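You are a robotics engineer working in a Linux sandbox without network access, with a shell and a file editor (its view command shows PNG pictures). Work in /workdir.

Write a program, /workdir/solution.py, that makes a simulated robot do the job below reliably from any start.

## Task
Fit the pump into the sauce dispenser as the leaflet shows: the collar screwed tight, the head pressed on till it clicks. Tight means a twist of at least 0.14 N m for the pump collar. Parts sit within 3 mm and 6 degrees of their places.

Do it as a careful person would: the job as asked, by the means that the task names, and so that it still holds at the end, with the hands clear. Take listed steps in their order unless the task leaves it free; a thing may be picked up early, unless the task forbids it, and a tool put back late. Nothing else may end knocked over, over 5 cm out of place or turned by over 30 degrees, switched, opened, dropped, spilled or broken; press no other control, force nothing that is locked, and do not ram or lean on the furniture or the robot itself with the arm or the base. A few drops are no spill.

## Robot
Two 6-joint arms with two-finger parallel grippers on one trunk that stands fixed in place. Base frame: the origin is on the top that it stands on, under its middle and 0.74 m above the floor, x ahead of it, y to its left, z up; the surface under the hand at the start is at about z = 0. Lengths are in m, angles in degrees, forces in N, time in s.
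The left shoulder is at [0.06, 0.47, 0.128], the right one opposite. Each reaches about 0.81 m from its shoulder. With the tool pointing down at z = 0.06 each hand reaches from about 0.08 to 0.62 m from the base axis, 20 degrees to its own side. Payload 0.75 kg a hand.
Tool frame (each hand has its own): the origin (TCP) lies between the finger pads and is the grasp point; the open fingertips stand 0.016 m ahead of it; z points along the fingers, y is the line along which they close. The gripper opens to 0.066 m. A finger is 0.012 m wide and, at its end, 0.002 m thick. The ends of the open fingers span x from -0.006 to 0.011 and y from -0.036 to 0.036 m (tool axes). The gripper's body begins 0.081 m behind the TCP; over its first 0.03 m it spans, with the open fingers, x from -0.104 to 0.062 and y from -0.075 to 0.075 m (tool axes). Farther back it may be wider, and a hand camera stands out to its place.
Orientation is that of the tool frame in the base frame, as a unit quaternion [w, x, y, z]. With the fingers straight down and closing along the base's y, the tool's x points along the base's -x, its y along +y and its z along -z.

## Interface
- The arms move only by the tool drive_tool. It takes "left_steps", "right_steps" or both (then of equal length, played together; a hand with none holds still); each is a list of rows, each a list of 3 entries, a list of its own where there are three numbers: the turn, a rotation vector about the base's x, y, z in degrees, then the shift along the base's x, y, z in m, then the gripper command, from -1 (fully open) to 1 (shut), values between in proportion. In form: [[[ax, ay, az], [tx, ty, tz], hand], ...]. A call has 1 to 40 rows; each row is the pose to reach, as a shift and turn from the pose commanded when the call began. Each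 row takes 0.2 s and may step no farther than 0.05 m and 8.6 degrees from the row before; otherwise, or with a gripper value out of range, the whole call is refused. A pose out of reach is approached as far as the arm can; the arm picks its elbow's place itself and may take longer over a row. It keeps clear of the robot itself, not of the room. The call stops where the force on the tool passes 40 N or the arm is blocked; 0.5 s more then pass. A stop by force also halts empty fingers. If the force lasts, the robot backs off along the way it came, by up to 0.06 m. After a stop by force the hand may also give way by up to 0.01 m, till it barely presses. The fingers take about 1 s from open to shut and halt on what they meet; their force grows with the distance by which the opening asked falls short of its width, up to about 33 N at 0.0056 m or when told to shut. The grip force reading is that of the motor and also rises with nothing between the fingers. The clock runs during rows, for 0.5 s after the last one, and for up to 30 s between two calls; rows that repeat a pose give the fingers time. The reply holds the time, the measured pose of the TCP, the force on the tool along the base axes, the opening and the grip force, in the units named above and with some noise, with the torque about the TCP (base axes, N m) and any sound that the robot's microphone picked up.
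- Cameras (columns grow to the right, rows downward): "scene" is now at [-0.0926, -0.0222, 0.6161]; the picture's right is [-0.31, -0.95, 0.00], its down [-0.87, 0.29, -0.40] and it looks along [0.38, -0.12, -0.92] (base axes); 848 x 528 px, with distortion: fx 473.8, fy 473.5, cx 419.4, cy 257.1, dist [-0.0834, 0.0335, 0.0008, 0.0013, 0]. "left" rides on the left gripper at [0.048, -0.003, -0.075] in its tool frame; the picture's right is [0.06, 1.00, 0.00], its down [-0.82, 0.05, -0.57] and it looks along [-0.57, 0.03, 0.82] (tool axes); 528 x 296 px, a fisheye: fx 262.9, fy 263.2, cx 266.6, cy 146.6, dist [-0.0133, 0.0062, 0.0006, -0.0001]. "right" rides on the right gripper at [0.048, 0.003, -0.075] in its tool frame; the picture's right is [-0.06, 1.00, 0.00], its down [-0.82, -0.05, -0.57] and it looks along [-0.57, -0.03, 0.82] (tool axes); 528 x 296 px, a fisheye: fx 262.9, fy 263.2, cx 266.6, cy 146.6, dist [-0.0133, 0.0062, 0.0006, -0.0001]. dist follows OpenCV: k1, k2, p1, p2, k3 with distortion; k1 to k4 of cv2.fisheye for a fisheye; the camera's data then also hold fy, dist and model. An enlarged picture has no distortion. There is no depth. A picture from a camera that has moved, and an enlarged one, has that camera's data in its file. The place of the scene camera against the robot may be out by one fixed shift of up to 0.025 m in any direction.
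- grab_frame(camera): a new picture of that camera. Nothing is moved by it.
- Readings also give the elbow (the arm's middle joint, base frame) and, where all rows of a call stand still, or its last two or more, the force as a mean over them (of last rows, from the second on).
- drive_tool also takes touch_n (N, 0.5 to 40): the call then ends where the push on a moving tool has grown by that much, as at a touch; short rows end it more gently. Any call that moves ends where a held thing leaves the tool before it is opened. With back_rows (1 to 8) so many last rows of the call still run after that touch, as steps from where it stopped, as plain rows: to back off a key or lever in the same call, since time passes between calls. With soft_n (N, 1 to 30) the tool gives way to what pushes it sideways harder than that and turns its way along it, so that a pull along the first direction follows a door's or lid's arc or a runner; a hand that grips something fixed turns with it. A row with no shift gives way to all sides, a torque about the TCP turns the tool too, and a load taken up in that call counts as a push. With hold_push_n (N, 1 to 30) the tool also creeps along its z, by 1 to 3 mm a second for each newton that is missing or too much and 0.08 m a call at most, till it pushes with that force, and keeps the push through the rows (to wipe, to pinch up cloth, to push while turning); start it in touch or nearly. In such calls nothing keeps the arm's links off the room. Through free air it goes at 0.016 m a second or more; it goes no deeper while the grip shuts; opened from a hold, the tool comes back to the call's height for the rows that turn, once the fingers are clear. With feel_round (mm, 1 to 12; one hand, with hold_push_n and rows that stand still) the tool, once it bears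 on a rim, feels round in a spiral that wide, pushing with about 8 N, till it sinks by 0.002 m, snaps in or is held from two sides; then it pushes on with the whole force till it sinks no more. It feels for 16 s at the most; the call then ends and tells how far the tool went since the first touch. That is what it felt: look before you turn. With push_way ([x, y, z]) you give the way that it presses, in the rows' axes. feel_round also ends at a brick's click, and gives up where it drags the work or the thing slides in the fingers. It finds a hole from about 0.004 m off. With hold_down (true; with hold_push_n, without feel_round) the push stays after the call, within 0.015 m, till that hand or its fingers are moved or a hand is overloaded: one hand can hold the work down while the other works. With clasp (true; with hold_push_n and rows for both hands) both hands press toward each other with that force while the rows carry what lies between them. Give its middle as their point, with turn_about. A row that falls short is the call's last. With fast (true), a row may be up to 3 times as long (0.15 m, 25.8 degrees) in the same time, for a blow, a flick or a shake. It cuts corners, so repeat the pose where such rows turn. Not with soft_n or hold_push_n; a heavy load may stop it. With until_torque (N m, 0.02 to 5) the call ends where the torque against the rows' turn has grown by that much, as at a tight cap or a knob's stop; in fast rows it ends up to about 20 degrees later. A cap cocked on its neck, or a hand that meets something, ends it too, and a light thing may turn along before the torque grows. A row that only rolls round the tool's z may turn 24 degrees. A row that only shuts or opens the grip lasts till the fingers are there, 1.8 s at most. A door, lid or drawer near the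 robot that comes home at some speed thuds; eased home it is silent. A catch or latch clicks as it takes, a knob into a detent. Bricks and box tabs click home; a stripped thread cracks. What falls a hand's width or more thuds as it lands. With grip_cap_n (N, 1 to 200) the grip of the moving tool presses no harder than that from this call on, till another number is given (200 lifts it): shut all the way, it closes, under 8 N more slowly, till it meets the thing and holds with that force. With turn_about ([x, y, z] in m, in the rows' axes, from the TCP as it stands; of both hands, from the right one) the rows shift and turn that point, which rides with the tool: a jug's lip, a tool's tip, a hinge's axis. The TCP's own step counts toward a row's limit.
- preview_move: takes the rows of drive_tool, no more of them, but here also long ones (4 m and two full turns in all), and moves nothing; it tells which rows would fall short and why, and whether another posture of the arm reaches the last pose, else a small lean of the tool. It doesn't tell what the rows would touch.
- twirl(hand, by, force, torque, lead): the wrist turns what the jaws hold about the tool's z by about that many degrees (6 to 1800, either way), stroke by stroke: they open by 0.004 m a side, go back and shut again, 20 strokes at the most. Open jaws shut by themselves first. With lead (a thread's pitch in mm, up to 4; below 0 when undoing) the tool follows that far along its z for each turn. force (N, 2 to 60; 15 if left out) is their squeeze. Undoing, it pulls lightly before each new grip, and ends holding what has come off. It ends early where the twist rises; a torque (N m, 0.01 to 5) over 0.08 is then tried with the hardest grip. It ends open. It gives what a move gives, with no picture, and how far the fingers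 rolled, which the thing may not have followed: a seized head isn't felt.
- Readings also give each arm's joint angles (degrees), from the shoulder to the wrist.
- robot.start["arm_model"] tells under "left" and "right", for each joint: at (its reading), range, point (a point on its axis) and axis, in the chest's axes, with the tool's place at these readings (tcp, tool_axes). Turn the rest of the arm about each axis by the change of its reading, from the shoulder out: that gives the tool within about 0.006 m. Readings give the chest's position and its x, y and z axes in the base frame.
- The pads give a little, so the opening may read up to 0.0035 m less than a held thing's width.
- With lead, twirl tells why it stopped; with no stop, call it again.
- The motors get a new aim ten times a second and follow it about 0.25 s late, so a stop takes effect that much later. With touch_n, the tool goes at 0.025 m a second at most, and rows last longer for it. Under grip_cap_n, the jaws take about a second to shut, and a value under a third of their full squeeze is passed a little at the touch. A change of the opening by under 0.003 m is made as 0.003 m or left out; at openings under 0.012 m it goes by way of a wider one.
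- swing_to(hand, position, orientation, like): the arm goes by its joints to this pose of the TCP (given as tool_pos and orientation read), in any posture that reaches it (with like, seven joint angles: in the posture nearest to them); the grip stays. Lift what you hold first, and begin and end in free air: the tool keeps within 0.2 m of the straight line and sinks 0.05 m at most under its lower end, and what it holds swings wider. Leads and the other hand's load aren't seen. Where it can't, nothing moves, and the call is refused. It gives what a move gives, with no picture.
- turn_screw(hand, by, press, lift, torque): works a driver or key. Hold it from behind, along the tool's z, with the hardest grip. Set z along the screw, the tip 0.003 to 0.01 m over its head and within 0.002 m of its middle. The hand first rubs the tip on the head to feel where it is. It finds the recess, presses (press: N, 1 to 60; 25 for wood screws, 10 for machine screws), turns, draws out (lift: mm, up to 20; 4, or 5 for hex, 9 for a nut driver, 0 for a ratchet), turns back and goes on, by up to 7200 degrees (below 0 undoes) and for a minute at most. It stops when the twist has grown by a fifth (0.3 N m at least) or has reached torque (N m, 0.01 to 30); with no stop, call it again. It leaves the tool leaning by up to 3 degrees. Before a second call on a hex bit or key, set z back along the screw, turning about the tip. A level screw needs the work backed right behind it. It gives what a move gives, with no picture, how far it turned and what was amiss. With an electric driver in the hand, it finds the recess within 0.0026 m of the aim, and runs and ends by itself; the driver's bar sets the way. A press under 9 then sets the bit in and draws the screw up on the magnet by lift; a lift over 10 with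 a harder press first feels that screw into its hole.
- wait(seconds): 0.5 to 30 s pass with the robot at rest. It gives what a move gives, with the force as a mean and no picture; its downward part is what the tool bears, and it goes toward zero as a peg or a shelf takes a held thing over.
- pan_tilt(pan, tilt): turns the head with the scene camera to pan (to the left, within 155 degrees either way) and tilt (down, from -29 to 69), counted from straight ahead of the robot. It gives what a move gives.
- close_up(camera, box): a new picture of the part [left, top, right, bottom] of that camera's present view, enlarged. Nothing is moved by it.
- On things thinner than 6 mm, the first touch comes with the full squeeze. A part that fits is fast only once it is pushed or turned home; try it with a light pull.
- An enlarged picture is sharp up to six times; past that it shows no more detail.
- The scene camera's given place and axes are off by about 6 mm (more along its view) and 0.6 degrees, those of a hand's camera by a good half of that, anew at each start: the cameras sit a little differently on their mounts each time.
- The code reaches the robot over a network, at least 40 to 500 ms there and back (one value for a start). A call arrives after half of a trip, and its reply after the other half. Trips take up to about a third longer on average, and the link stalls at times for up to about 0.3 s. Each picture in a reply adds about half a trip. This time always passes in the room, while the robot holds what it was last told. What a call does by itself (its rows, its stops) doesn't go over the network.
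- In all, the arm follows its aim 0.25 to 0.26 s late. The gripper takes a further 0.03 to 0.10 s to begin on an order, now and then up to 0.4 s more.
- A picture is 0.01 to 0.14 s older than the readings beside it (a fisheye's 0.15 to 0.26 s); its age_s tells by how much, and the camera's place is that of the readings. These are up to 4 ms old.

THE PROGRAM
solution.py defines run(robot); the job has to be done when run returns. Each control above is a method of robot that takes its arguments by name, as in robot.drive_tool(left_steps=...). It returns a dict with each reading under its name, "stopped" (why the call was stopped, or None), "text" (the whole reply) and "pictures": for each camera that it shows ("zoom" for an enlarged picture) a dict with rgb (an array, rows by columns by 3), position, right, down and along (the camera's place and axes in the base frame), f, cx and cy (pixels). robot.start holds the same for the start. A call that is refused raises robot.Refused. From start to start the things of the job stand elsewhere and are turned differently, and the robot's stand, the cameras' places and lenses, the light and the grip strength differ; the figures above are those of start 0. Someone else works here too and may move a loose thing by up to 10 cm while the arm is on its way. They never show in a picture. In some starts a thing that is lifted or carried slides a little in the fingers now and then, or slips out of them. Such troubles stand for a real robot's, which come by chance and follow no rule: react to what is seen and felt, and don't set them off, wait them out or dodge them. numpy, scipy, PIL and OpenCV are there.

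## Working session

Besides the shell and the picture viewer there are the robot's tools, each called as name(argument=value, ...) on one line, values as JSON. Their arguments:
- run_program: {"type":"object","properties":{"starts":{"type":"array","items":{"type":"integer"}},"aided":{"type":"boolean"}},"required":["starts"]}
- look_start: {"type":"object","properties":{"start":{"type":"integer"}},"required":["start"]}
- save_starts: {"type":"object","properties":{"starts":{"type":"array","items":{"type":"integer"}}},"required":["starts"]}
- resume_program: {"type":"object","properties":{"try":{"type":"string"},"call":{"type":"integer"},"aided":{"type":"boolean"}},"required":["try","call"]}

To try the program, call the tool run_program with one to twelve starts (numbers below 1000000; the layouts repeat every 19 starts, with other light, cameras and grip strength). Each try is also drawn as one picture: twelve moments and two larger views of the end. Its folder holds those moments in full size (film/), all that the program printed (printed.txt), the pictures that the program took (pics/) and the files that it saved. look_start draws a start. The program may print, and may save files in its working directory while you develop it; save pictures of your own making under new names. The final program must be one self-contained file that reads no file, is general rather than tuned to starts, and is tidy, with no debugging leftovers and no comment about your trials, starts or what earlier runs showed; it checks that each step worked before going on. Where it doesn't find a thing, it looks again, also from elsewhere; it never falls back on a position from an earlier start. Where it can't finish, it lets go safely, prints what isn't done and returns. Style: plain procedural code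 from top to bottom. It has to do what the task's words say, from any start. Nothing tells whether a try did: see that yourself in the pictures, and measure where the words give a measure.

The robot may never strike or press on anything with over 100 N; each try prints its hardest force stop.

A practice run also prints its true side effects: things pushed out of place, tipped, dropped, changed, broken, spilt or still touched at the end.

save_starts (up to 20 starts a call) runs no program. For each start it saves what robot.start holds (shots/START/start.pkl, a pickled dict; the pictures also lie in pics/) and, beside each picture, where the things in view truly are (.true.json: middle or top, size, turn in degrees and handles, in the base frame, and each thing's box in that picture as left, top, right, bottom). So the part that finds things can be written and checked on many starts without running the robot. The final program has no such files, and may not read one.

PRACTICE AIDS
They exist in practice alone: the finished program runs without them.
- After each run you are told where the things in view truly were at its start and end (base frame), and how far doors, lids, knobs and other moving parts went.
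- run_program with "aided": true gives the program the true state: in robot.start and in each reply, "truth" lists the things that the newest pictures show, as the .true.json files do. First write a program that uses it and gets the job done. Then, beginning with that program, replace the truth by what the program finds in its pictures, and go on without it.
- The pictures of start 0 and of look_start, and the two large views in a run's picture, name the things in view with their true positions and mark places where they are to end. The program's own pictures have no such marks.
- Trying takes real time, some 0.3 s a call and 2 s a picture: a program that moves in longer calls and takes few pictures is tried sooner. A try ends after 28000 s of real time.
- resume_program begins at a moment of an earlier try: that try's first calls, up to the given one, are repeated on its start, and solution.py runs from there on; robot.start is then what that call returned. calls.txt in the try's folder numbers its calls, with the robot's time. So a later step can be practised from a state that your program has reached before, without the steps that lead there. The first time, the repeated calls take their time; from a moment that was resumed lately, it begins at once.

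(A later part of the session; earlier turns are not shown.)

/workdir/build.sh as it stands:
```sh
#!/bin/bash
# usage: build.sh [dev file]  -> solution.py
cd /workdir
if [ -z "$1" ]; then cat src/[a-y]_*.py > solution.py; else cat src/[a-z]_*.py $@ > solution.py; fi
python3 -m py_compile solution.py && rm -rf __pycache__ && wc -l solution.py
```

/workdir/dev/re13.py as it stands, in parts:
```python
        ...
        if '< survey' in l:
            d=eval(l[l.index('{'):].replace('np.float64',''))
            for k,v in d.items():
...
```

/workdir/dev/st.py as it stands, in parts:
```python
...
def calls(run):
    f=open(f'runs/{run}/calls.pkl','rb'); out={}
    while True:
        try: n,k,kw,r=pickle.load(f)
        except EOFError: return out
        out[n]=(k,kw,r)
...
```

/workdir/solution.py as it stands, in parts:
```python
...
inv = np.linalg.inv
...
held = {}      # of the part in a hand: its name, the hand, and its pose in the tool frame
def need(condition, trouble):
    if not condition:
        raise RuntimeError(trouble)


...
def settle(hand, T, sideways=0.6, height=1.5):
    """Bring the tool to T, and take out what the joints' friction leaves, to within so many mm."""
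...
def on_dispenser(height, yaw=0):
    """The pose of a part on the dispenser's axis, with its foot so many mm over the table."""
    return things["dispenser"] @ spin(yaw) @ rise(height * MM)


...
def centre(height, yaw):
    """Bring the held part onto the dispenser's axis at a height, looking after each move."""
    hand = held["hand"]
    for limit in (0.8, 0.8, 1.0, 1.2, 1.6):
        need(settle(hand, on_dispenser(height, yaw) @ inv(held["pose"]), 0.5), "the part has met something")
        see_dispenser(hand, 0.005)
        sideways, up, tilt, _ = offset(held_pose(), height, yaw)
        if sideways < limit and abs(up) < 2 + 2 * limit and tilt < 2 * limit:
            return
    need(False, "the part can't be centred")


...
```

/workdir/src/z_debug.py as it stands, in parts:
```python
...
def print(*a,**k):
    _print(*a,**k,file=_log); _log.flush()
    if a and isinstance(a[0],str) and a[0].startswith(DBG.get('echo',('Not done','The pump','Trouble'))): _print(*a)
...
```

run_program(starts=[218,219,220,221,222,223,224,225,226,227,241,260])

```text
start 218: the program ran to its end; ended at 589 s after 399 calls; force stops 0; side effects: none; picture: runs/064_start218/film.png
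truly, at the start (base frame, m): sauce dispenser middle [0.158, -0.059, 0.06], turned -82.0 degrees; pump barrel middle [0.183, 0.064, 0.056], turned 100.0 degrees; pump spring middle [0.228, 0.219, 0.046], turned -96.0 degrees; pump plunger middle [0.222, 0.159, 0.055], turned -96.0 degrees; pump collar middle [0.306, 0.008, 0.019], turned -15.0 degrees; pump head middle [0.242, -0.189, 0.012], turned 92.0 degrees; pump leaflet middle [0.479, 0.212, 0.133], turned -84.0 degrees; pump parts block middle [0.228, 0.219, 0.018], turned -96.0 degrees
truly, at the end (base frame, m): sauce dispenser middle [0.158, -0.059, 0.06], turned -82.0 degrees; pump barrel middle [0.158, -0.06, 0.084], turned 110.0 degrees; pump spring middle [0.157, -0.059, 0.096], turned -136.0 degrees; pump plunger middle [0.158, -0.06, 0.145], turned -127.0 degrees; pump collar middle [0.158, -0.059, 0.125], turned 29.0 degrees; pump head middle [0.131, -0.063, 0.177], turned -83.0 degrees; pump leaflet middle [0.479, 0.212, 0.133], turned -84.0 degrees; pump parts block middle [0.228, 0.219, 0.018], turned -97.0 degrees
The pump is fitted: the collar is tight and the head has clicked on.

start 219: the program ran to its end; ended at 667 s after 358 calls; force stops 0; side effects: none; picture: runs/064_start219/film.png
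truly, at the start (base frame, m): sauce dispenser middle [0.227, -0.015, 0.06], turned 89.0 degrees; pump barrel middle [0.099, 0.305, 0.056], turned -109.0 degrees; pump spring middle [0.145, 0.204, 0.046], turned -73.0 degrees; pump plunger middle [0.163, 0.146, 0.055], turned -73.0 degrees; pump collar middle [0.433, -0.099, 0.019], turned 45.0 degrees; pump head middle [0.152, -0.208, 0.012], turned -10.0 degrees; pump leaflet middle [0.395, 0.337, 0.133], turned -99.0 degrees; pump parts block middle [0.145, 0.204, 0.018], turned -73.0 degrees
truly, at the end (base frame, m): sauce dispenser middle [0.227, -0.015, 0.06], turned 89.0 degrees; pump barrel middle [0.227, -0.016, 0.084], turned -112.0 degrees; pump spring middle [0.227, -0.014, 0.096], turned -38.0 degrees; pump plunger middle [0.227, -0.015, 0.145], turned -47.0 degrees; pump collar middle [0.227, -0.015, 0.125], turned 70.0 degrees; pump head middle [0.255, -0.016, 0.177], turned 89.0 degrees; pump leaflet middle [0.395, 0.337, 0.133], turned -99.0 degrees
The pump is fitted: the collar is tight and the head has clicked on.

start 220: the program ran to its end; ended at 563 s after 390 calls; force stops 0; side effects: none; picture: runs/064_start220/film.png
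truly, at the start (base frame, m): sauce dispenser middle [0.235, 0.014, 0.06], turned -85.0 degrees; pump barrel middle [0.068, 0.157, 0.056], turned -156.0 degrees; pump spring middle [0.277, 0.223, 0.046], turned -101.0 degrees; pump plunger middle [0.265, 0.165, 0.055], turned -101.0 degrees; pump collar middle [0.377, -0.057, 0.019], turned -116.0 degrees; pump head middle [0.245, -0.233, 0.012], turned 102.0 degrees; pump leaflet middle [0.468, 0.319, 0.133], turned -96.0 degrees; pump parts block middle [0.277, 0.223, 0.018], turned -101.0 degrees
truly, at the end (base frame, m): sauce dispenser middle [0.235, 0.014, 0.06], turned -85.0 degrees; pump spring middle [0.236, 0.013, 0.096], turned -114.0 degrees; pump plunger middle [0.234, 0.013, 0.145], turned -102.0 degrees; pump collar middle [0.235, 0.014, 0.125], turned 166.0 degrees; pump head middle [0.207, 0.011, 0.177], turned -85.0 degrees; pump leaflet middle [0.468, 0.319, 0.133], turned -96.0 degrees; pump parts block middle [0.276, 0.224, 0.018], turned -102.0 degrees
The pump is fitted: the collar is tight and the head has clicked on.

start 221: the program ran to its end; ended at 562 s after 323 calls; force stops 0; side effects: none; picture: runs/064_start221/film.png
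truly, at the start (base frame, m): sauce dispenser middle [0.157, -0.085, 0.06], turned 86.0 degrees; pump barrel middle [0.059, 0.182, 0.056], turned -16.0 degrees; pump spring middle [0.229, 0.122, 0.046], turned -69.0 degrees; pump plunger middle [0.25, 0.066, 0.055], turned -69.0 degrees; pump collar middle [0.077, -0.329, 0.019], turned -63.0 degrees; pump head middle [0.212, -0.21, 0.012], turned -82.0 degrees; pump leaflet middle [0.436, 0.181, 0.133], turned -91.0 degrees
truly, at the end (base frame, m): sauce dispenser middle [0.157, -0.085, 0.06], turned 86.0 degrees; pump spring middle [0.157, -0.087, 0.096], turned -70.0 degrees; pump plunger middle [0.156, -0.085, 0.145], turned -90.0 degrees; pump collar middle [0.157, -0.085, 0.125], turned -62.0 degrees; pump head middle [0.184, -0.087, 0.177], turned 86.0 degrees; pump leaflet middle [0.436, 0.181, 0.133], turned -91.0 degrees
The pump is fitted: the collar is tight and the head has clicked on.

start 222: the program ran to its end; ended at 637 s after 370 calls; force stops 0; side effects: none; picture: runs/064_start222/film.png
truly, at the start (base frame, m): sauce dispenser middle [0.396, -0.06, 0.06], turned -170.0 degrees; pump barrel middle [0.223, -0.021, 0.056], turned -135.0 degrees; pump spring middle [0.347, 0.192, 0.046], turned -68.0 degrees; pump plunger middle [0.369, 0.136, 0.055], turned -68.0 degrees; pump collar middle [0.533, -0.12, 0.019], turned 170.0 degrees; pump head middle [0.245, -0.405, 0.012], turned -56.0 degrees; pump parts block middle [0.347, 0.192, 0.018], turned -68.0 degrees; pump leaflet middle [0.577, 0.265, 0.133], turned -91.0 degrees
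truly, at the end (base frame, m): sauce dispenser middle [0.396, -0.06, 0.06], turned -170.0 degrees; pump barrel middle [0.396, -0.06, 0.084], turned -170.0 degrees; pump spring middle [0.396, -0.06, 0.096], turned -131.0 degrees; pump plunger middle [0.396, -0.06, 0.145], turned -94.0 degrees; pump collar middle [0.396, -0.06, 0.125], turned 113.0 degrees; pump head middle [0.391, -0.033, 0.176], turned -169.0 degrees; pump leaflet middle [0.577, 0.265, 0.133], turned -91.0 degrees
The pump is fitted: the collar is tight and the head has clicked on.

start 223: the program ran to its end; ended at 673 s after 390 calls; force stops 0; side effects: none; picture: runs/064_start223/film.png
truly, at the start (base frame, m): sauce dispenser middle [0.354, -0.116, 0.06], turned 165.0 degrees; pump barrel middle [0.179, 0.088, 0.056], turned 138.0 degrees; pump spring middle [0.424, 0.136, 0.046], turned -70.0 degrees; pump plunger middle [0.445, 0.079, 0.055], turned -70.0 degrees; pump collar middle [0.16, -0.19, 0.019], turned 34.0 degrees; pump head middle [0.459, -0.338, 0.012], turned 154.0 degrees; pump parts block middle [0.424, 0.136, 0.018], turned -70.0 degrees; pump leaflet middle [0.661, 0.126, 0.133], turned -90.0 degrees
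truly, at the end (base frame, m): sauce dispenser middle [0.354, -0.116, 0.06], turned 165.0 degrees; pump barrel middle [0.354, -0.117, 0.084], turned 114.0 degrees; pump spring middle [0.355, -0.118, 0.096], turned -89.0 degrees; pump plunger middle [0.354, -0.117, 0.145], turned -103.0 degrees; pump collar middle [0.354, -0.116, 0.125], turned 1.0 degrees; pump head middle [0.361, -0.09, 0.176], turned 165.0 degrees
The pump is fitted: the collar is tight and the head has clicked on.

start 224: the program ran to its end; ended at 587 s after 337 calls; force stops 0; side effects: none; picture: runs/064_start224/film.png
truly, at the start (base frame, m): sauce dispenser middle [0.237, -0.032, 0.06], turned -92.0 degrees; pump barrel middle [0.214, 0.144, 0.056], turned -131.0 degrees; pump spring middle [0.304, 0.164, 0.046], turned -98.0 degrees; pump plunger middle [0.295, 0.105, 0.055], turned -98.0 degrees; pump collar middle [0.393, -0.117, 0.019], turned -156.0 degrees; pump head middle [0.381, -0.299, 0.012], turned -126.0 degrees; pump leaflet middle [0.488, 0.195, 0.133], turned -93.0 degrees; pump parts block middle [0.304, 0.164, 0.018], turned -98.0 degrees
truly, at the end (base frame, m): sauce dispenser middle [0.237, -0.032, 0.06], turned -92.0 degrees; pump barrel middle [0.237, -0.032, 0.084], turned -149.0 degrees; pump spring middle [0.235, -0.032, 0.096], turned -115.0 degrees; pump plunger middle [0.236, -0.032, 0.145], turned -122.0 degrees; pump collar middle [0.237, -0.032, 0.125], turned -180.0 degrees; pump head middle [0.209, -0.031, 0.177], turned -91.0 degrees; pump leaflet middle [0.488, 0.195, 0.133], turned -93.0 degrees
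The pump is fitted: the collar is tight and the head has clicked on.

start 225: the program ran to its end; ended at 714 s after 406 calls; force stops 0; side effects: none; picture: runs/064_start225/film.png
truly, at the start (base frame, m): sauce dispenser middle [0.23, -0.032, 0.06], turned -122.0 degrees; pump barrel middle [0.328, 0.263, 0.056], turned 105.0 degrees; pump spring middle [0.248, 0.191, 0.046], turned -87.0 degrees; pump plunger middle [0.25, 0.131, 0.055], turned -87.0 degrees; pump collar middle [0.328, -0.2, 0.019], turned 166.0 degrees; pump head middle [0.174, -0.347, 0.012], turned 140.0 degrees; pump parts block middle [0.248, 0.191, 0.018], turned -87.0 degrees; pump leaflet middle [0.525, 0.25, 0.133], turned -81.0 degrees
truly, at the end (base frame, m): sauce dispenser middle [0.23, -0.032, 0.06], turned -122.0 degrees; pump barrel middle [0.23, -0.032, 0.084], turned 50.0 degrees; pump spring middle [0.231, -0.033, 0.096], turned -108.0 degrees; pump plunger middle [0.23, -0.032, 0.145], turned -86.0 degrees; pump collar middle [0.23, -0.032, 0.125], turned 170.0 degrees; pump head middle [0.206, -0.018, 0.177], turned -121.0 degrees; pump leaflet middle [0.525, 0.25, 0.133], turned -81.0 degrees; pump parts block middle [0.248, 0.191, 0.018], turned -87.0 degrees
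Trouble: the part can't be centred.
The pump is fitted: the collar is tight and the head has clicked on.

start 226: the program ran to its end; ended at 705 s after 402 calls; force stops 0; side effects: none; picture: runs/064_start226/film.png
truly, at the start (base frame, m): sauce dispenser middle [0.273, -0.053, 0.06], turned 76.0 degrees; pump barrel middle [0.26, 0.201, 0.056], turned 154.0 degrees; pump spring middle [0.132, 0.172, 0.046], turned -59.0 degrees; pump plunger middle [0.163, 0.121, 0.055], turned -59.0 degrees; pump collar middle [0.078, -0.145, 0.019], turned -14.0 degrees; pump head middle [0.268, -0.263, 0.012], turned -28.0 degrees; pump parts block middle [0.132, 0.172, 0.018], turned -59.0 degrees; pump leaflet middle [0.467, 0.26, 0.133], turned -86.0 degrees
truly, at the end (base frame, m): sauce dispenser middle [0.273, -0.053, 0.06], turned 76.0 degrees; pump barrel middle [0.273, -0.053, 0.084], turned 141.0 degrees; pump spring middle [0.274, -0.052, 0.096], turned -46.0 degrees; pump plunger middle [0.273, -0.054, 0.145], turned -46.0 degrees; pump collar middle [0.273, -0.053, 0.125], turned -21.0 degrees; pump head middle [0.3, -0.06, 0.177], turned 76.0 degrees; pump leaflet middle [0.467, 0.26, 0.133], turned -86.0 degrees
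Trouble: the head is not where it was.
The pump is fitted: the collar is tight and the head has clicked on.

start 227: the program ran to its end; ended at 594 s after 352 calls; force stops 0; side effects: none; picture: runs/064_start227/film.png
truly, at the start (base frame, m): sauce dispenser middle [0.175, 0.034, 0.06], turned -92.0 degrees; pump barrel middle [0.265, 0.351, 0.056], turned 136.0 degrees; pump spring middle [0.297, 0.25, 0.046], turned -99.0 degrees; pump plunger middle [0.287, 0.191, 0.055], turned -99.0 degrees; pump collar middle [0.198, -0.098, 0.019], turned 88.0 degrees; pump head middle [0.421, -0.204, 0.012], turned 21.0 degrees; pump leaflet middle [0.477, 0.264, 0.133], turned -95.0 degrees; pump parts block middle [0.297, 0.25, 0.018], turned -99.0 degrees
truly, at the end (base frame, m): sauce dispenser middle [0.175, 0.034, 0.06], turned -92.0 degrees; pump barrel middle [0.174, 0.033, 0.084], turned 89.0 degrees; pump spring middle [0.175, 0.031, 0.096], turned -113.0 degrees; pump plunger middle [0.174, 0.033, 0.145], turned -108.0 degrees; pump collar middle [0.175, 0.034, 0.125], turned 52.0 degrees; pump head middle [0.147, 0.034, 0.177], turned -91.0 degrees; pump leaflet middle [0.477, 0.264, 0.133], turned -95.0 degrees; pump parts block middle [0.296, 0.251, 0.018], turned -99.0 degrees
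The pump is fitted: the collar is tight and the head has clicked on.

start 241: the program ran to its end; ended at 660 s after 388 calls; force stops 0; side effects: none; picture: runs/064_start241/film.png
truly, at the start (base frame, m): sauce dispenser middle [0.396, -0.06, 0.06], turned -170.0 degrees; pump barrel middle [0.223, -0.021, 0.056], turned -135.0 degrees; pump spring middle [0.347, 0.192, 0.046], turned -68.0 degrees; pump plunger middle [0.369, 0.136, 0.055], turned -68.0 degrees; pump collar middle [0.533, -0.12, 0.019], turned 170.0 degrees; pump head middle [0.245, -0.405, 0.012], turned -56.0 degrees; pump parts block middle [0.347, 0.192, 0.018], turned -68.0 degrees; pump leaflet middle [0.577, 0.265, 0.133], turned -91.0 degrees
truly, at the end (base frame, m): sauce dispenser middle [0.396, -0.06, 0.06], turned -170.0 degrees; pump barrel middle [0.396, -0.06, 0.084], turned -154.0 degrees; pump spring middle [0.397, -0.059, 0.096], turned -109.0 degrees; pump plunger middle [0.396, -0.06, 0.145], turned -110.0 degrees; pump collar middle [0.396, -0.06, 0.125], turned 128.0 degrees; pump head middle [0.391, -0.032, 0.177], turned -169.0 degrees; pump leaflet middle [0.577, 0.265, 0.133], turned -91.0 degrees; pump parts block middle [0.346, 0.193, 0.018], turned -67.0 degrees
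The pump is fitted: the collar is tight and the head has clicked on.

start 260: the program ran to its end; ended at 623 s after 405 calls; force stops 0; side effects: none; picture: runs/064_start260/film.png
truly, at the start (base frame, m): sauce dispenser middle [0.396, -0.06, 0.06], turned -170.0 degrees; pump barrel middle [0.223, -0.021, 0.056], turned -135.0 degrees; pump spring middle [0.347, 0.192, 0.046], turned -68.0 degrees; pump plunger middle [0.369, 0.136, 0.055], turned -68.0 degrees; pump collar middle [0.533, -0.12, 0.019], turned 170.0 degrees; pump head middle [0.245, -0.405, 0.012], turned -56.0 degrees; pump parts block middle [0.347, 0.192, 0.018], turned -68.0 degrees; pump leaflet middle [0.577, 0.265, 0.133], turned -91.0 degrees
truly, at the end (base frame, m): sauce dispenser middle [0.396, -0.06, 0.06], turned -170.0 degrees; pump barrel middle [0.396, -0.06, 0.084], turned -172.0 degrees; pump spring middle [0.395, -0.06, 0.096], turned -45.0 degrees; pump plunger middle [0.396, -0.06, 0.145], turned -110.0 degrees; pump collar middle [0.396, -0.06, 0.125], turned 112.0 degrees; pump head middle [0.39, -0.033, 0.176], turned -169.0 degrees; pump leaflet middle [0.577, 0.265, 0.133], turned -91.0 degrees; pump parts block middle [0.347, 0.192, 0.018], turned -68.0 degrees
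Trouble: the spring is not where it was.
The pump is fitted: the collar is tight and the head has clicked on.
```

```bash
cd /workdir; ./build.sh; cp solution.py bak/solution_064.py; python3 -m dev.re2 064 | cut -c1-260; python3 dev/re25.py 064 | sed 's/np.float64//g' | cut -c1-200
```

```text
1635 solution.py
064_start218 ba:-2.3 sp:-1.8 pl:-0.9 co:-1.8 | snaps 1 | trouble 0 | ['end real=1447 calls 399 t 588.8']
064_start219 ba:-0.4 sp:-2.6 pl:-0.6 co:-0.8 | snaps 1 | trouble 0 | ['end real=1561 calls 358 t 666.2']
064_start220 ba:-1.5 sp:1.2 pl:-1.1 co:-0.8 | snaps 1 | trouble 0 | ['end real=1422 calls 390 t 562.5']
064_start221 ba:-1.5 sp:-1.1 pl:1.4 co:-0.5 | snaps 1 | trouble 0 | ['end real=1353 calls 323 t 561.8']
064_start222 ba:-2.0 sp:-0.1 pl:-3.2 co:-3.1 | snaps 1 | trouble 0 | ['end real=1473 calls 370 t 636.3']
064_start223 ba:0.7 sp:-4.8 pl:-2.5 co:-0.1 | snaps 1 | trouble 0 | ['end real=1535 calls 390 t 672.4']
064_start224 ba:-1.9 sp:1.1 pl:-2.0 co:-0.0 | snaps 1 | trouble 0 | ['end real=1403 calls 337 t 586.2']
064_start225 ba:-1.4 sp:-1.7 pl:-0.5 co:-0.1 | snaps 1 | trouble 1 | ['end real=1661 calls 406 t 713.2']
064_start226 ba:-2.4 sp:-2.2 pl:-1.3 co:0.3 | snaps 1 | trouble 1 | ['end real=1609 calls 402 t 704.3']
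064_start227 ba:-1.4 sp:-0.0 pl:-2.5 co:-0.3 | snaps 1 | trouble 0 | ['end real=1442 calls 352 t 593.1']
064_start241 ba:-1.8 sp:-0.6 pl:-2.6 co:-1.6 | snaps 1 | trouble 0 | ['end real=1569 calls 388 t 659.4']
064_start260 ba:1.4 sp:-3.6 pl:-0.2 co:-1.3 | snaps 1 | trouble 1 | ['end real=1487 calls 405 t 622.4']
064_start218 worst 3.9 end {'l': (0.8), 'r': (1.5)} []
064_start219 worst 5.3 end {'l': (1.4), 'r': (3.0)} []
064_start220 worst 5.1 end {'l': (1.5), 'r': (2.4)} []
064_start221 worst 5.1 end {'l': (0.6), 'r': (1.9)} []
064_start222 worst 4.0 end {'l': (0.7), 'r': (2.1)} []
064_start223 worst 5.2 end {'l': (0.7), 'r': (2.4)} []
064_start224 worst 5.2 end {'l': (0.7), 'r': (1.7)} []
064_start225 worst 4.6 end {'l': (0.6), 'r': (1.5)} []
064_start226 worst 4.5 end {'l': (0.6), 'r': (2.1)} []
064_start227 worst 3.8 end {'l': (1.0), 'r': (1.8)} []
064_start241 worst 3.1 end {'l': (0.7), 'r': (1.7)} []
064_start260 worst 4.4 end {'l': (0.9), 'r': (1.9)} []
```

```bash
cd /workdir; grep -n "Trouble" runs/064_start225/log.txt; n=$(grep -n "Trouble" runs/064_start225/log.txt | head -1 | cut -d: -f1); sed -n "$((n-22)),$((n+3))p" runs/064_start225/log.txt | cut -c1-220; echo; n=$(grep -n "Trouble" runs/051_start13/log.txt | head -1 | cut -d: -f1); sed -n "$((n-18)),$((n+1))p" runs/051_start13/log.txt | cut -c1-220
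```

```text
50:Trouble: the part can't be centred.
    m#18 left disp q 0.87 d [0.9, 0.7, 0.1] rot [0.1, 0.3, 0.6] t=50 (0.8s)
  < see_dispenser ['left', 0.025] rel [-20.5, -38.4, 137.8] tilt [ 0.7 -0.1] yaw 89.3 skew [0.6, -1.1, 1.8] [-2.3 -0.2  1.7] p [206.0, 7.8, 255.8] F [-3.1, 10.6, -5.8] tw 0.053 w 30.8/33 q6 14
    m#19 left barr q 0.61 d [-0.0, 0.4, 0.0] rot [0.2, 0.0, 0.0] t=66 (0.4s)
    m#20 left disp q 0.79 d [0.6, -0.3, 0.0] rot [0.0, -0.1, 0.6] t=66 (0.2s)
    m#21 left disp q 0.79 d [0.7, -0.4, 0.0] rot [-0.0, -0.1, 0.6] t=66 (0.7s)
  < see_dispenser ['left', 0.005] rel [-1.8, -0.6, 82.9] tilt [0.4 0.2] yaw 89.5 skew [0.9, -1.1, 1.7] [-2.  -0.3  2.2] p [229.5, -27.5, 200.9] F [3.5, -14.4, 2.0] tw 0.071 w 30.8/33 q6 13
    m#22 left barr q 0.59 d [0.0, -0.0, 0.0] rot [-0.0, -0.0, 0.0] t=75 (0.4s)
    m#23 left disp q 0.77 d [-0.5, 0.2, -0.0] rot [0.0, 0.1, -0.0] t=75 (0.2s)
    m#24 left disp q 0.77 d [-0.5, 0.2, -0.0] rot [0.0, 0.1, -0.0] t=75 (0.5s)
  < see_dispenser ['left', 0.005] rel [0.6, 0.6, 84.4] tilt [-0.1 -0. ] yaw 90.0 skew [0.7, -0.9, 1.8] [-2.  -0.3  2.2] p [229.3, -29.1, 202.3] F [0.0, -1.3, -2.0] tw 0.021 w 30.8/33 q6 14
    m#25 left barr q 0.62 d [-0.1, 0.0, -0.0] rot [0.0, 0.0, 0.0] t=84 (0.4s)
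    m#26 left disp q 0.78 d [0.5, 0.4, -0.2] rot [0.1, -0.1, -0.1] t=84 (0.2s)
    m#27 left disp q 0.78 d [0.5, 0.4, -0.1] rot [0.1, -0.1, -0.1] t=84 (0.6s)
  < see_dispenser ['left', 0.005] rel [-1.5, -2.9, 82.1] tilt [0.2 0.5] yaw 90.1 skew [0.5, -1.1, 1.7] [-1.9 -0.3  2.1] p [228.0, -26.7, 200.1] F [-3.3, 11.8, -5.1] tw 0.082 w 30.8/33 q6 14
    m#28 left barr q 0.59 d [0.0, -0.0, -0.0] rot [-0.0, -0.0, 0.0] t=94 (0.4s)
    m#29 left disp q 0.77 d [-0.2, -0.5, 0.3] rot [-0.1, 0.0, 0.1] t=94 (0.2s)
    m#30 left disp q 0.77 d [-0.2, -0.5, 0.3] rot [-0.1, 0.0, 0.1] t=94 (0.5s)
  < see_dispenser ['left', 0.005] rel [1.2, 1.1, 84.0] tilt [ 0.2 -0.3] yaw 89.8 skew [0.8, -1.0, 1.9] [-1.9 -0.3  2.2] p [228.7, -30.0, 202.0] F [4.9, -15.0, 3.0] tw 0.056 w 30.8/33 q6 14
    m#31 left barr q 0.59 d [-0.0, -0.0, 0.0] rot [-0.0, -0.0, 0.0] t=104 (0.4s)
    m#32 left disp q 0.77 d [0.1, 0.1, -0.3] rot [-0.0, 0.0, -0.1] t=104 (0.2s)
    m#33 left disp q 0.77 d [0.0, 0.1, -0.3] rot [-0.0, 0.0, -0.1] t=104 (0.5s)
  < see_dispenser ['left', 0.005] rel [1.6, 1.1, 84.6] tilt [-0.1 -0.2] yaw 90.0 skew [0.6, -1.1, 1.7] [-2.  -0.2  2.1] p [228.9, -30.1, 202.5] F [-5.6, 12.5, -5.3] tw -0.050 w 30.8/33 q6 14
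Trouble: the part can't be centred.
> back_off [] call 71 t=104 real=226
> fit_part ['barrel'] call 72 t=107 real=232
    m#34 scene leaf q 0.76 d [-0.9, -0.3, 0.8] rot [1.3, 0.2, 0.0] t=112 (0.2s)

    m#20 right disp q 0.77 d [0.9, -0.3, 0.0] rot [-0.1, -0.2, -0.2] t=68 (0.7s)
  < see_dispenser ['right', 0.005] rel [1.6, 0.6, 83.5] tilt [-0.3  0. ] yaw 134.8 skew [0.7, 4.6, -1.5] [ 1.2 -0.9 -1.7] p [391.1, -62.7, 200.5] F [2.6, 2.9, 2.9] tw 0.022 w 30.6/33 q6 14 TRUTH [[0.395, -0.06, 0.14], -1
    m#21 right barr q 0.60 d [-0.0, -0.0, 0.0] rot [-0.0, 0.0, 0.0] t=72 (0.6s)
    m#22 right disp q 0.76 d [-0.0, 0.6, 0.1] rot [0.2, -0.0, -0.1] t=72 (0.3s)
    m#23 right disp q 0.76 d [0.0, 0.6, 0.1] rot [0.2, -0.1, -0.1] t=72 (0.8s)
  < see_dispenser ['right', 0.005] rel [0.1, -0.9, 84.7] tilt [-0.1  0.2] yaw 135.2 skew [0.6, 4.5, -1.4] [ 1.2 -0.8 -1.9] p [391.9, -61.4, 201.7] F [-5.6, -9.3, -2.9] tw -0.069 w 30.6/33 q6 14 TRUTH [[0.396, -0.059, 0.1
    m#24 right barr q 0.60 d [-0.0, 0.1, -0.0] rot [0.0, 0.0, 0.0] t=81 (0.5s)
    m#25 right disp q 0.76 d [-0.0, -0.1, -0.2] rot [-0.0, 0.1, 0.0] t=81 (0.3s)
    m#26 right disp q 0.76 d [-0.1, -0.1, -0.2] rot [-0.1, 0.1, 0.0] t=81 (0.7s)
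  < see_dispenser ['right', 0.005] rel [0.6, 0.9, 83.8] tilt [0.2 0.1] yaw 134.7 skew [0.7, 4.7, -1.7] [ 1.2 -0.9 -1.9] p [390.9, -63.1, 200.8] F [10.5, 13.8, 3.2] tw -0.051 w 30.6/33 q6 14 TRUTH [[0.395, -0.061, 0.14], 
    m#27 right barr q 0.59 d [-0.1, -0.0, 0.0] rot [-0.0, 0.0, -0.0] t=90 (0.5s)
    m#28 right disp q 0.76 d [-0.2, -0.1, 0.3] rot [-0.0, 0.1, 0.1] t=90 (0.3s)
    m#29 right disp q 0.76 d [-0.2, -0.1, 0.3] rot [-0.0, 0.1, 0.1] t=90 (0.7s)
  < see_dispenser ['right', 0.005] rel [1.0, 2.0, 82.7] tilt [-0.2 -0.5] yaw 135.0 skew [0.9, 4.8, -1.5] [ 1.3 -0.9 -1.8] p [391.4, -63.0, 199.7] F [2.1, 1.1, -5.6] tw 0.046 w 30.6/33 q6 14 TRUTH [[0.396, -0.061, 0.139],
    m#30 right barr q 0.59 d [0.0, 0.0, 0.0] rot [0.0, -0.0, -0.0] t=99 (0.5s)
    m#31 right disp q 0.77 d [0.4, -0.2, 0.1] rot [-0.0, -0.2, -0.1] t=99 (0.3s)
    m#32 right disp q 0.77 d [0.4, -0.2, 0.1] rot [-0.0, -0.2, -0.1] t=99 (0.9s)
  < see_dispenser ['right', 0.005] rel [2.5, 0.3, 80.1] tilt [-0.4 -0.1] yaw 135.4 skew [0.8, 4.6, -1.3] [ 1.1 -0.9 -1.8] p [390.1, -62.3, 197.1] F [3.6, 4.0, 1.8] tw 0.059 w 30.6/32 q6 13 TRUTH [[0.394, -0.06, 0.136], -
Trouble: the part can't be centred.
> back_off [] call 69 t=99 real=230
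```

```bash
cd /workdir; cat > dev/re30.py <<'EOF'
import sys,glob,pickle,numpy as np
from scipy.spatial.transform import Rotation as R
np.set_printoptions(suppress=True,linewidth=220)
def load(p):
    out=[]
    with open(p,'rb') as f:
        while True:
            try: out.append(pickle.load(f))
            except EOFError: break
    return out
C=load('runs/%s/calls.pkl'%sys.argv[1]); h=sys.argv[2]; last=None; a,b=int(sys.argv[3]),int(sys.argv[4])
for n,k,kw,r in C:
    if a<=n<=b:
        if k=='drive_tool' and h+'_steps' in kw:
            print(n,len(kw[h+'_steps']),'ask',np.round(kw[h+'_steps'][-1][0],1),np.round(np.array(kw[h+'_steps'][-1][1])*1e3,1),'got',np.round((np.array(r[h+'_tool_pos'])-last[h+'_tool_pos'])*1e3,1),'at',np.round(np.array(r[h+'_tool_pos'])*1e3,1),np.delete(r[h+'_joint angles'],2))
        else: print(n,k,np.round(np.array(r[h+'_tool_pos'])*1e3,1) if h+'_tool_pos' in r else '')
    if h+'_tool_pos' in r: last=r
EOF
python3 dev/re30.py 064_start225 left 36 71
```

```text
36 2 ask [-0.3 -0.   0.2] [1.9 3.4 3.9] got [-0.3  4.3  4.2] at [230.5 -26.5 255. ] [71.9 17.3 65.  -2.2 73.7 12.4]
37 5 ask [ 1.1  0.2 -0. ] [ -1.8  -2.4 -63.1] got [ -0.7   1.2 -51.7] at [229.8 -25.3 203.3] [72.  16.6 75.9 -2.7 63.5 13.1]
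38 2 ask [-0.   0.1 -0.3] [-0.6 -1.9  1.9] got [-1.1 -0.4 -0.5] at [228.7 -25.7 202.8] [72.1 16.6 75.9 -2.8 63.5 13.1]
39 2 ask [-0.2  0.   0.3] [ 3.3 -1.   0.9] got [-0.1 -0.3  0.6] at [228.6 -26.  203.4] [72.  16.7 75.7 -2.3 63.7 12.8]
40 2 ask [-0.5 -0.3  0.1] [ 0.  -2.7  0.8] got [ 1.8 -1.1  0.3] at [230.4 -27.1 203.7] [72.  16.9 75.4 -2.7 63.6 12.8]
41 2 ask [-0.2  0.1 -0.1] [-1.9 -1.3  0.2] got [-1.6 -2.3  1.1] at [228.8 -29.4 204.8] [72.1 16.9 75.3 -2.3 63.2 13. ]
42 2 ask [ 0.1 -0.4  0. ] [2.  7.2 5.8] got [ 1.7  2.1 -1.9] at [230.5 -27.3 202.9] [72.  16.9 75.4 -2.8 63.6 12.9]
43 close_up 
44 2 ask [-0.6 -0.2  0.5] [-2.5 -2.7  1.2] got [ 0.3 -0.3  0.7] at [230.8 -27.6 203.6] [72.  16.9 75.5 -2.8 63.4 13.5]
45 2 ask [-0.6 -0.2  0.1] [ 0.3 -3.5  3. ] got [-1.6 -1.3  1.2] at [229.2 -28.9 204.8] [72.4 16.8 75.4 -3.4 63.2 14. ]
46 2 ask [1.3 0.6 0.1] [ 1.9  0.4 -9.7] got [0.1 0.  0.2] at [229.3 -28.9 205. ] [72.3 16.9 75.2 -3.  63.4 13.8]
47 2 ask [ 0.4  0.2 -0. ] [-0.1  1.7 -5.5] got [ 0.6 -0.2 -4.5] at [229.9 -29.1 200.5] [72.2 17.  76.  -3.  62.5 13.8]
48 2 ask [-1.4 -0.5  0. ] [-0.1  1.1 16.7] got [0.1 1.5 2.8] at [230.  -27.6 203.3] [72.1 16.9 75.4 -2.9 63.5 13.6]
49 2 ask [ 0.1 -0.1 -0. ] [-1.8 -2.7 -3.1] got [ 0.1 -1.2  1. ] at [230.1 -28.8 204.3] [72.2 16.9 75.4 -3.  63.2 13.8]
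50 close_up 
51 2 ask [ 0.4  0.1 -0.1] [-1.2  3.7 -1.7] got [-0.4  1.2 -1.2] at [229.7 -27.6 203.1] [72.2 16.9 75.6 -3.1 63.3 13.8]
52 2 ask [-0.5  0.  -0.1] [ 1.9 -3.4  1.8] got [ 0.4 -1.   0.8] at [230.1 -28.6 203.9] [72.3 16.8 75.6 -3.3 63.  13.9]
53 2 ask [0.  0.2 0.1] [0.5 1.9 2.3] got [-0.4  1.2  0.6] at [229.7 -27.4 204.5] [72.3 16.8 75.4 -3.2 63.5 13.9]
54 2 ask [ 0.7  0.3 -0.1] [  0.8  -2.8 -10. ] got [-0.5 -2.8  1.4] at [229.2 -30.2 205.9] [72.3 16.8 75.4 -2.8 62.8 13.9]
55 2 ask [ 1.5  0.2 -0. ] [-0.3  4.8 -7.8] got [-0.3  3.6 -4.3] at [228.9 -26.6 201.6] [72.2 16.8 75.8 -2.9 63.4 13.8]
56 2 ask [-0.6 -0.1  0.3] [ 1.2 -2.4  4.9] got [0.  0.4 0.3] at [228.9 -26.2 201.9] [72.2 16.8 75.7 -2.9 63.6 13.8]
57 close_up 
58 2 ask [-0.6 -0.6 -0.4] [ 1.3 -2.3  2.1] got [ 1.4 -3.   2.9] at [230.3 -29.2 204.8] [72.2 17.1 75.  -3.1 63.7 13.3]
59 2 ask [-0.7 -0.1  0.3] [-1.2  3.6  6.8] got [ 0.1  0.  -1.7] at [230.4 -29.2 203.1] [72.2 17.1 75.3 -3.  63.2 13.5]
60 2 ask [ 0.3  0.1 -0. ] [-1.5  1.6  0.1] got [-0.4  1.9 -0.7] at [230.  -27.3 202.4] [72.2 16.7 75.9 -3.  63.  13.6]
61 2 ask [ 0.7  0.2 -0.1] [-0.7 -4.1 -6.8] got [0.  0.3 2.3] at [230.  -27.  204.7] [72.2 16.7 75.5 -3.1 63.6 13.7]
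62 2 ask [-0.3 -0.2 -0.2] [ 0.3 -1.7  0.1] got [ 0.6 -1.9  0.5] at [230.6 -28.9 205.2] [72.2 17.1 75.  -3.1 63.6 13.5]
63 2 ask [-0.7 -0.3  0.1] [-1.4  3.4  6.8] got [-1.1 -0.8 -1.1] at [229.5 -29.7 204.1] [72.4 17.1 75.3 -3.4 63.2 13.8]
64 close_up 
65 2 ask [0.4 0.4 0.2] [ 1.3  3.1 -0.5] got [-0.5  1.3 -1.6] at [229.  -28.4 202.5] [72.4 17.  75.6 -3.4 63.2 13.8]
66 2 ask [-0.9  0.   0.1] [ 1.5 -2.2  6.5] got [1.7 0.7 1.4] at [230.7 -27.7 203.9] [72.1 16.9 75.3 -3.  63.5 13.6]
67 2 ask [ 0.3  0.1 -0. ] [-2.6  0.9 -4.5] got [-0.9  0.1 -0.5] at [229.8 -27.6 203.4] [72.1 16.7 75.9 -2.8 62.9 13.6]
68 2 ask [0.8 0.1 0.1] [ 0.9 -3.2 -7. ] got [0.  0.3 2.6] at [229.8 -27.3 206. ] [72.1 16.7 75.3 -2.9 63.6 13.6]
69 2 ask [0.6 0.  0.1] [-0.6  1.4 -6.3] got [-1.1  0.  -2. ] at [228.7 -27.3 204. ] [72.4 16.7 75.7 -3.2 63.4 14. ]
70 2 ask [-0.8 -0.2  0. ] [ 3.3 -2.5  4.8] got [ 1.1 -2.3  0.4] at [229.8 -29.6 204.4] [72.3 17.  75.3 -3.2 63.2 13.9]
71 close_up 
```

```bash
cd /workdir; python3 - <<'EOF'
from dev.ed import *
sub(F,'''    for limit in (0.8, 0.8, 1.0, 1.2, 1.6):
        need(settle(hand, on_dispenser(height, yaw) @ inv(held["pose"]), 0.5), "the part has met something")
''','''    for limit in (0.8, 0.8, 1.0, 1.2, 1.4, 1.6, 1.6):
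        goal = on_dispenser(height, yaw) @ inv(held["pose"])
        need(settle(hand, goal, 0.65 * limit, 2 * limit), "the part has met something")
''')
EOF
./build.sh; cp solution.py bak/solution_065.py; cp -r src bak/src_9; awk 'length>120' solution.py | wc -l; grep -n "open(\|DBG\|truth\|pickle" solution.py
```

```text
1636 solution.py
0
```

run_program(starts=[266,267,268,269,270,271,272,273,274,275])

```text
start 266: the program ran to its end; ended at 574 s after 346 calls; force stops 0; side effects: none; picture: runs/065_start266/film.png
truly, at the start (base frame, m): sauce dispenser middle [0.205, -0.024, 0.06], turned -114.0 degrees; pump barrel middle [0.296, 0.135, 0.056], turned -8.0 degrees; pump spring middle [0.136, 0.194, 0.046], turned -64.0 degrees; pump plunger middle [0.162, 0.14, 0.055], turned -64.0 degrees; pump collar middle [0.17, -0.195, 0.019], turned 84.0 degrees; pump head middle [0.075, -0.256, 0.012], turned -94.0 degrees; pump leaflet middle [0.469, 0.251, 0.133], turned -80.0 degrees; pump parts block middle [0.136, 0.194, 0.018], turned -64.0 degrees
truly, at the end (base frame, m): sauce dispenser middle [0.205, -0.024, 0.06], turned -114.0 degrees; pump barrel middle [0.206, -0.024, 0.084], turned -16.0 degrees; pump spring middle [0.204, -0.025, 0.096], turned -77.0 degrees; pump plunger middle [0.205, -0.024, 0.145], turned -82.0 degrees; pump collar middle [0.205, -0.024, 0.125], turned 129.0 degrees; pump head middle [0.18, -0.013, 0.177], turned -114.0 degrees; pump leaflet middle [0.469, 0.251, 0.133], turned -80.0 degrees
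The pump is fitted: the collar is tight and the head has clicked on.

start 267: the program ran to its end; ended at 767 s after 396 calls; force stops 0; side effects: none; picture: runs/065_start267/film.png
truly, at the start (base frame, m): sauce dispenser middle [0.321, 0.011, 0.06], turned -87.0 degrees; pump barrel middle [0.391, 0.254, 0.056], turned 174.0 degrees; pump spring middle [0.335, 0.194, 0.046], turned -105.0 degrees; pump plunger middle [0.32, 0.136, 0.055], turned -105.0 degrees; pump collar middle [0.197, -0.374, 0.019], turned 153.0 degrees; pump head middle [0.304, -0.121, 0.012], turned -43.0 degrees; pump parts block middle [0.335, 0.194, 0.018], turned -105.0 degrees; pump leaflet middle [0.601, 0.182, 0.133], turned -90.0 degrees
truly, at the end (base frame, m): sauce dispenser middle [0.321, 0.011, 0.06], turned -88.0 degrees; pump barrel middle [0.322, 0.011, 0.084], turned 145.0 degrees; pump spring middle [0.321, 0.012, 0.096], turned -72.0 degrees; pump plunger middle [0.322, 0.011, 0.145], turned -103.0 degrees; pump collar middle [0.321, 0.011, 0.125], turned -30.0 degrees; pump head middle [0.293, 0.009, 0.177], turned -87.0 degrees; pump parts block middle [0.334, 0.195, 0.018], turned -105.0 degrees
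The pump is fitted: the collar is tight and the head has clicked on.

start 268: the program ran to its end; ended at 566 s after 395 calls; force stops 0; side effects: none; picture: runs/065_start268/film.png
truly, at the start (base frame, m): sauce dispenser middle [0.156, -0.06, 0.06], turned 52.0 degrees; pump barrel middle [0.027, 0.114, 0.056], turned 105.0 degrees; pump spring middle [0.243, 0.188, 0.046], turned -92.0 degrees; pump plunger middle [0.241, 0.128, 0.055], turned -92.0 degrees; pump collar middle [0.34, -0.136, 0.019], turned 126.0 degrees; pump head middle [0.119, -0.252, 0.012], turned 74.0 degrees; pump leaflet middle [0.425, 0.28, 0.133], turned -98.0 degrees; pump parts block middle [0.243, 0.188, 0.018], turned -92.0 degrees
truly, at the end (base frame, m): sauce dispenser middle [0.156, -0.06, 0.06], turned 52.0 degrees; pump spring middle [0.156, -0.062, 0.096], turned -87.0 degrees; pump plunger middle [0.156, -0.061, 0.145], turned -68.0 degrees; pump collar middle [0.156, -0.06, 0.125], turned 142.0 degrees; pump head middle [0.178, -0.078, 0.177], turned 52.0 degrees; pump leaflet middle [0.425, 0.28, 0.133], turned -98.0 degrees; pump parts block middle [0.244, 0.189, 0.018], turned -92.0 degrees
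Trouble: the head has slipped out of the fingers.
The pump is fitted: the collar is tight and the head has clicked on.

start 269: the program ran to its end; ended at 566 s after 394 calls; force stops 0; side effects: none; picture: runs/065_start269/film.png
truly, at the start (base frame, m): sauce dispenser middle [0.2, -0.08, 0.06], turned 157.0 degrees; pump barrel middle [0.296, 0.26, 0.056], turned 175.0 degrees; pump spring middle [0.309, 0.144, 0.046], turned -66.0 degrees; pump plunger middle [0.333, 0.089, 0.055], turned -66.0 degrees; pump collar middle [0.345, -0.256, 0.019], turned 42.0 degrees; pump head middle [0.356, -0.387, 0.012], turned -18.0 degrees; pump parts block middle [0.309, 0.144, 0.018], turned -66.0 degrees; pump leaflet middle [0.529, 0.182, 0.133], turned -98.0 degrees
truly, at the end (base frame, m): sauce dispenser middle [0.2, -0.08, 0.06], turned 157.0 degrees; pump barrel middle [0.2, -0.081, 0.084], turned 160.0 degrees; pump spring middle [0.198, -0.081, 0.096], turned -132.0 degrees; pump plunger middle [0.2, -0.081, 0.145], turned -67.0 degrees; pump collar middle [0.2, -0.08, 0.125], turned 34.0 degrees; pump head middle [0.211, -0.056, 0.177], turned 157.0 degrees
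Trouble: the head is not where it was.
The pump is fitted: the collar is tight and the head has clicked on.

start 270: the program ran to its end; ended at 604 s after 356 calls; force stops 0; side effects: none; picture: runs/065_start270/film.png
truly, at the start (base frame, m): sauce dispenser middle [0.322, -0.124, 0.06], turned -54.0 degrees; pump barrel middle [0.147, -0.048, 0.056], turned -130.0 degrees; pump spring middle [0.292, 0.213, 0.046], turned -84.0 degrees; pump plunger middle [0.299, 0.153, 0.055], turned -84.0 degrees; pump collar middle [0.163, -0.137, 0.019], turned 80.0 degrees; pump head middle [0.349, -0.313, 0.012], turned 90.0 degrees; pump parts block middle [0.292, 0.213, 0.018], turned -84.0 degrees; pump leaflet middle [0.517, 0.217, 0.133], turned -90.0 degrees
truly, at the end (base frame, m): sauce dispenser middle [0.322, -0.124, 0.06], turned -54.0 degrees; pump barrel middle [0.322, -0.124, 0.084], turned -152.0 degrees; pump spring middle [0.322, -0.125, 0.096], turned -60.0 degrees; pump plunger middle [0.322, -0.124, 0.145], turned -101.0 degrees; pump collar middle [0.322, -0.124, 0.125], turned 112.0 degrees; pump head middle [0.299, -0.139, 0.177], turned -55.0 degrees; pump parts block middle [0.292, 0.212, 0.018], turned -84.0 degrees; pump leaflet middle [0.517, 0.217, 0.133], turned -90.0 degrees
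The pump is fitted: the collar is tight and the head has clicked on.

start 271: the program ran to its end; ended at 595 s after 383 calls; force stops 0; side effects: none; picture: runs/065_start271/film.png
truly, at the start (base frame, m): sauce dispenser middle [0.224, -0.083, 0.06], turned 137.0 degrees; pump barrel middle [-0.096, 0.036, 0.056], turned 48.0 degrees; pump spring middle [0.11, 0.141, 0.046], turned -103.0 degrees; pump plunger middle [0.097, 0.082, 0.055], turned -103.0 degrees; pump collar middle [0.045, -0.269, 0.019], turned -178.0 degrees; pump head middle [-0.078, -0.105, 0.012], turned -152.0 degrees; pump leaflet middle [0.379, 0.275, 0.133], turned -96.0 degrees
truly, at the end (base frame, m): sauce dispenser middle [0.224, -0.083, 0.06], turned 137.0 degrees; pump plunger middle [0.224, -0.083, 0.145], turned -129.0 degrees; pump collar middle [0.224, -0.083, 0.125], turned 147.0 degrees; pump head middle [0.243, -0.063, 0.177], turned 137.0 degrees; pump leaflet middle [0.379, 0.275, 0.133], turned -96.0 degrees
The pump is fitted: the collar is tight and the head has clicked on.

start 272: the program ran to its end; ended at 636 s after 358 calls; force stops 0; side effects: none; picture: runs/065_start272/film.png
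truly, at the start (base frame, m): sauce dispenser middle [0.147, -0.078, 0.06], turned 164.0 degrees; pump barrel middle [0.151, 0.108, 0.056], turned 114.0 degrees; pump spring middle [0.074, 0.164, 0.046], turned -91.0 degrees; pump plunger middle [0.073, 0.104, 0.055], turned -91.0 degrees; pump collar middle [0.236, -0.221, 0.019], turned 71.0 degrees; pump head middle [0.03, -0.247, 0.012], turned -139.0 degrees; pump leaflet middle [0.387, 0.206, 0.133], turned -89.0 degrees
truly, at the end (base frame, m): sauce dispenser middle [0.147, -0.078, 0.06], turned 164.0 degrees; pump plunger middle [0.146, -0.079, 0.145], turned -88.0 degrees; pump collar middle [0.147, -0.078, 0.125], turned 52.0 degrees; pump head middle [0.154, -0.052, 0.176], turned 164.0 degrees; pump leaflet middle [0.387, 0.206, 0.133], turned -89.0 degrees
The pump is fitted: the collar is tight and the head has clicked on.

start 273: the program ran to its end; ended at 582 s after 394 calls; force stops 0; side effects: none; picture: runs/065_start273/film.png
truly, at the start (base frame, m): sauce dispenser middle [0.367, 0.036, 0.06], turned -7.0 degrees; pump barrel middle [0.187, 0.454, 0.056], turned -32.0 degrees; pump spring middle [0.298, 0.238, 0.046], turned -93.0 degrees; pump plunger middle [0.295, 0.178, 0.055], turned -93.0 degrees; pump collar middle [0.536, -0.205, 0.019], turned -54.0 degrees; pump head middle [0.273, -0.135, 0.012], turned -119.0 degrees; pump parts block middle [0.298, 0.238, 0.018], turned -93.0 degrees; pump leaflet middle [0.58, 0.299, 0.133], turned -84.0 degrees
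truly, at the end (base frame, m): sauce dispenser middle [0.364, 0.035, 0.06], turned -9.0 degrees; pump barrel middle [0.364, 0.035, 0.084], turned 158.0 degrees; pump spring middle [0.366, 0.035, 0.096], turned -90.0 degrees; pump plunger middle [0.364, 0.035, 0.145], turned -113.0 degrees; pump collar middle [0.364, 0.035, 0.125], turned -38.0 degrees; pump head middle [0.361, 0.008, 0.177], turned -8.0 degrees; pump parts block middle [0.298, 0.239, 0.018], turned -93.0 degrees; pump leaflet middle [0.58, 0.299, 0.133], turned -84.0 degrees
The pump is fitted: the collar is tight and the head has clicked on.

start 274: the program ran to its end; ended at 623 s after 408 calls; force stops 0; side effects: none; picture: runs/065_start274/film.png
truly, at the start (base frame, m): sauce dispenser middle [0.355, 0.019, 0.06], turned 6.0 degrees; pump barrel middle [0.378, 0.216, 0.056], turned 52.0 degrees; pump spring middle [0.189, 0.153, 0.046], turned -80.0 degrees; pump plunger middle [0.199, 0.094, 0.055], turned -80.0 degrees; pump collar middle [0.236, -0.172, 0.019], turned -11.0 degrees; pump head middle [0.512, -0.186, 0.012], turned 76.0 degrees; pump parts block middle [0.189, 0.153, 0.018], turned -80.0 degrees; pump leaflet middle [0.556, 0.187, 0.133], turned -95.0 degrees
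truly, at the end (base frame, m): sauce dispenser middle [0.355, 0.019, 0.06], turned 6.0 degrees; pump barrel middle [0.355, 0.019, 0.084], turned 48.0 degrees; pump spring middle [0.356, 0.02, 0.096], turned -110.0 degrees; pump plunger middle [0.355, 0.019, 0.145], turned -70.0 degrees; pump collar middle [0.355, 0.019, 0.125], turned 3.0 degrees; pump head middle [0.357, -0.008, 0.176], turned 4.0 degrees
The pump is fitted: the collar is tight and the head has clicked on.

start 275: the program ran to its end; ended at 648 s after 347 calls; force stops 0; side effects: none; picture: runs/065_start275/film.png
truly, at the start (base frame, m): sauce dispenser middle [0.158, -0.059, 0.06], turned -82.0 degrees; pump barrel middle [0.183, 0.064, 0.056], turned 100.0 degrees; pump spring middle [0.228, 0.219, 0.046], turned -96.0 degrees; pump plunger middle [0.222, 0.159, 0.055], turned -96.0 degrees; pump collar middle [0.306, 0.008, 0.019], turned -15.0 degrees; pump head middle [0.242, -0.189, 0.012], turned 92.0 degrees; pump leaflet middle [0.479, 0.212, 0.133], turned -84.0 degrees; pump parts block middle [0.228, 0.219, 0.018], turned -96.0 degrees
truly, at the end (base frame, m): sauce dispenser middle [0.158, -0.059, 0.06], turned -82.0 degrees; pump barrel middle [0.158, -0.059, 0.084], turned 95.0 degrees; pump spring middle [0.158, -0.059, 0.096], turned -119.0 degrees; pump plunger middle [0.158, -0.059, 0.145], turned -126.0 degrees; pump collar middle [0.158, -0.059, 0.125], turned 44.0 degrees; pump head middle [0.131, -0.063, 0.177], turned -83.0 degrees; pump leaflet middle [0.479, 0.212, 0.133], turned -84.0 degrees; pump parts block middle [0.228, 0.219, 0.018], turned -96.0 degrees
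The pump is fitted: the collar is tight and the head has clicked on.
```

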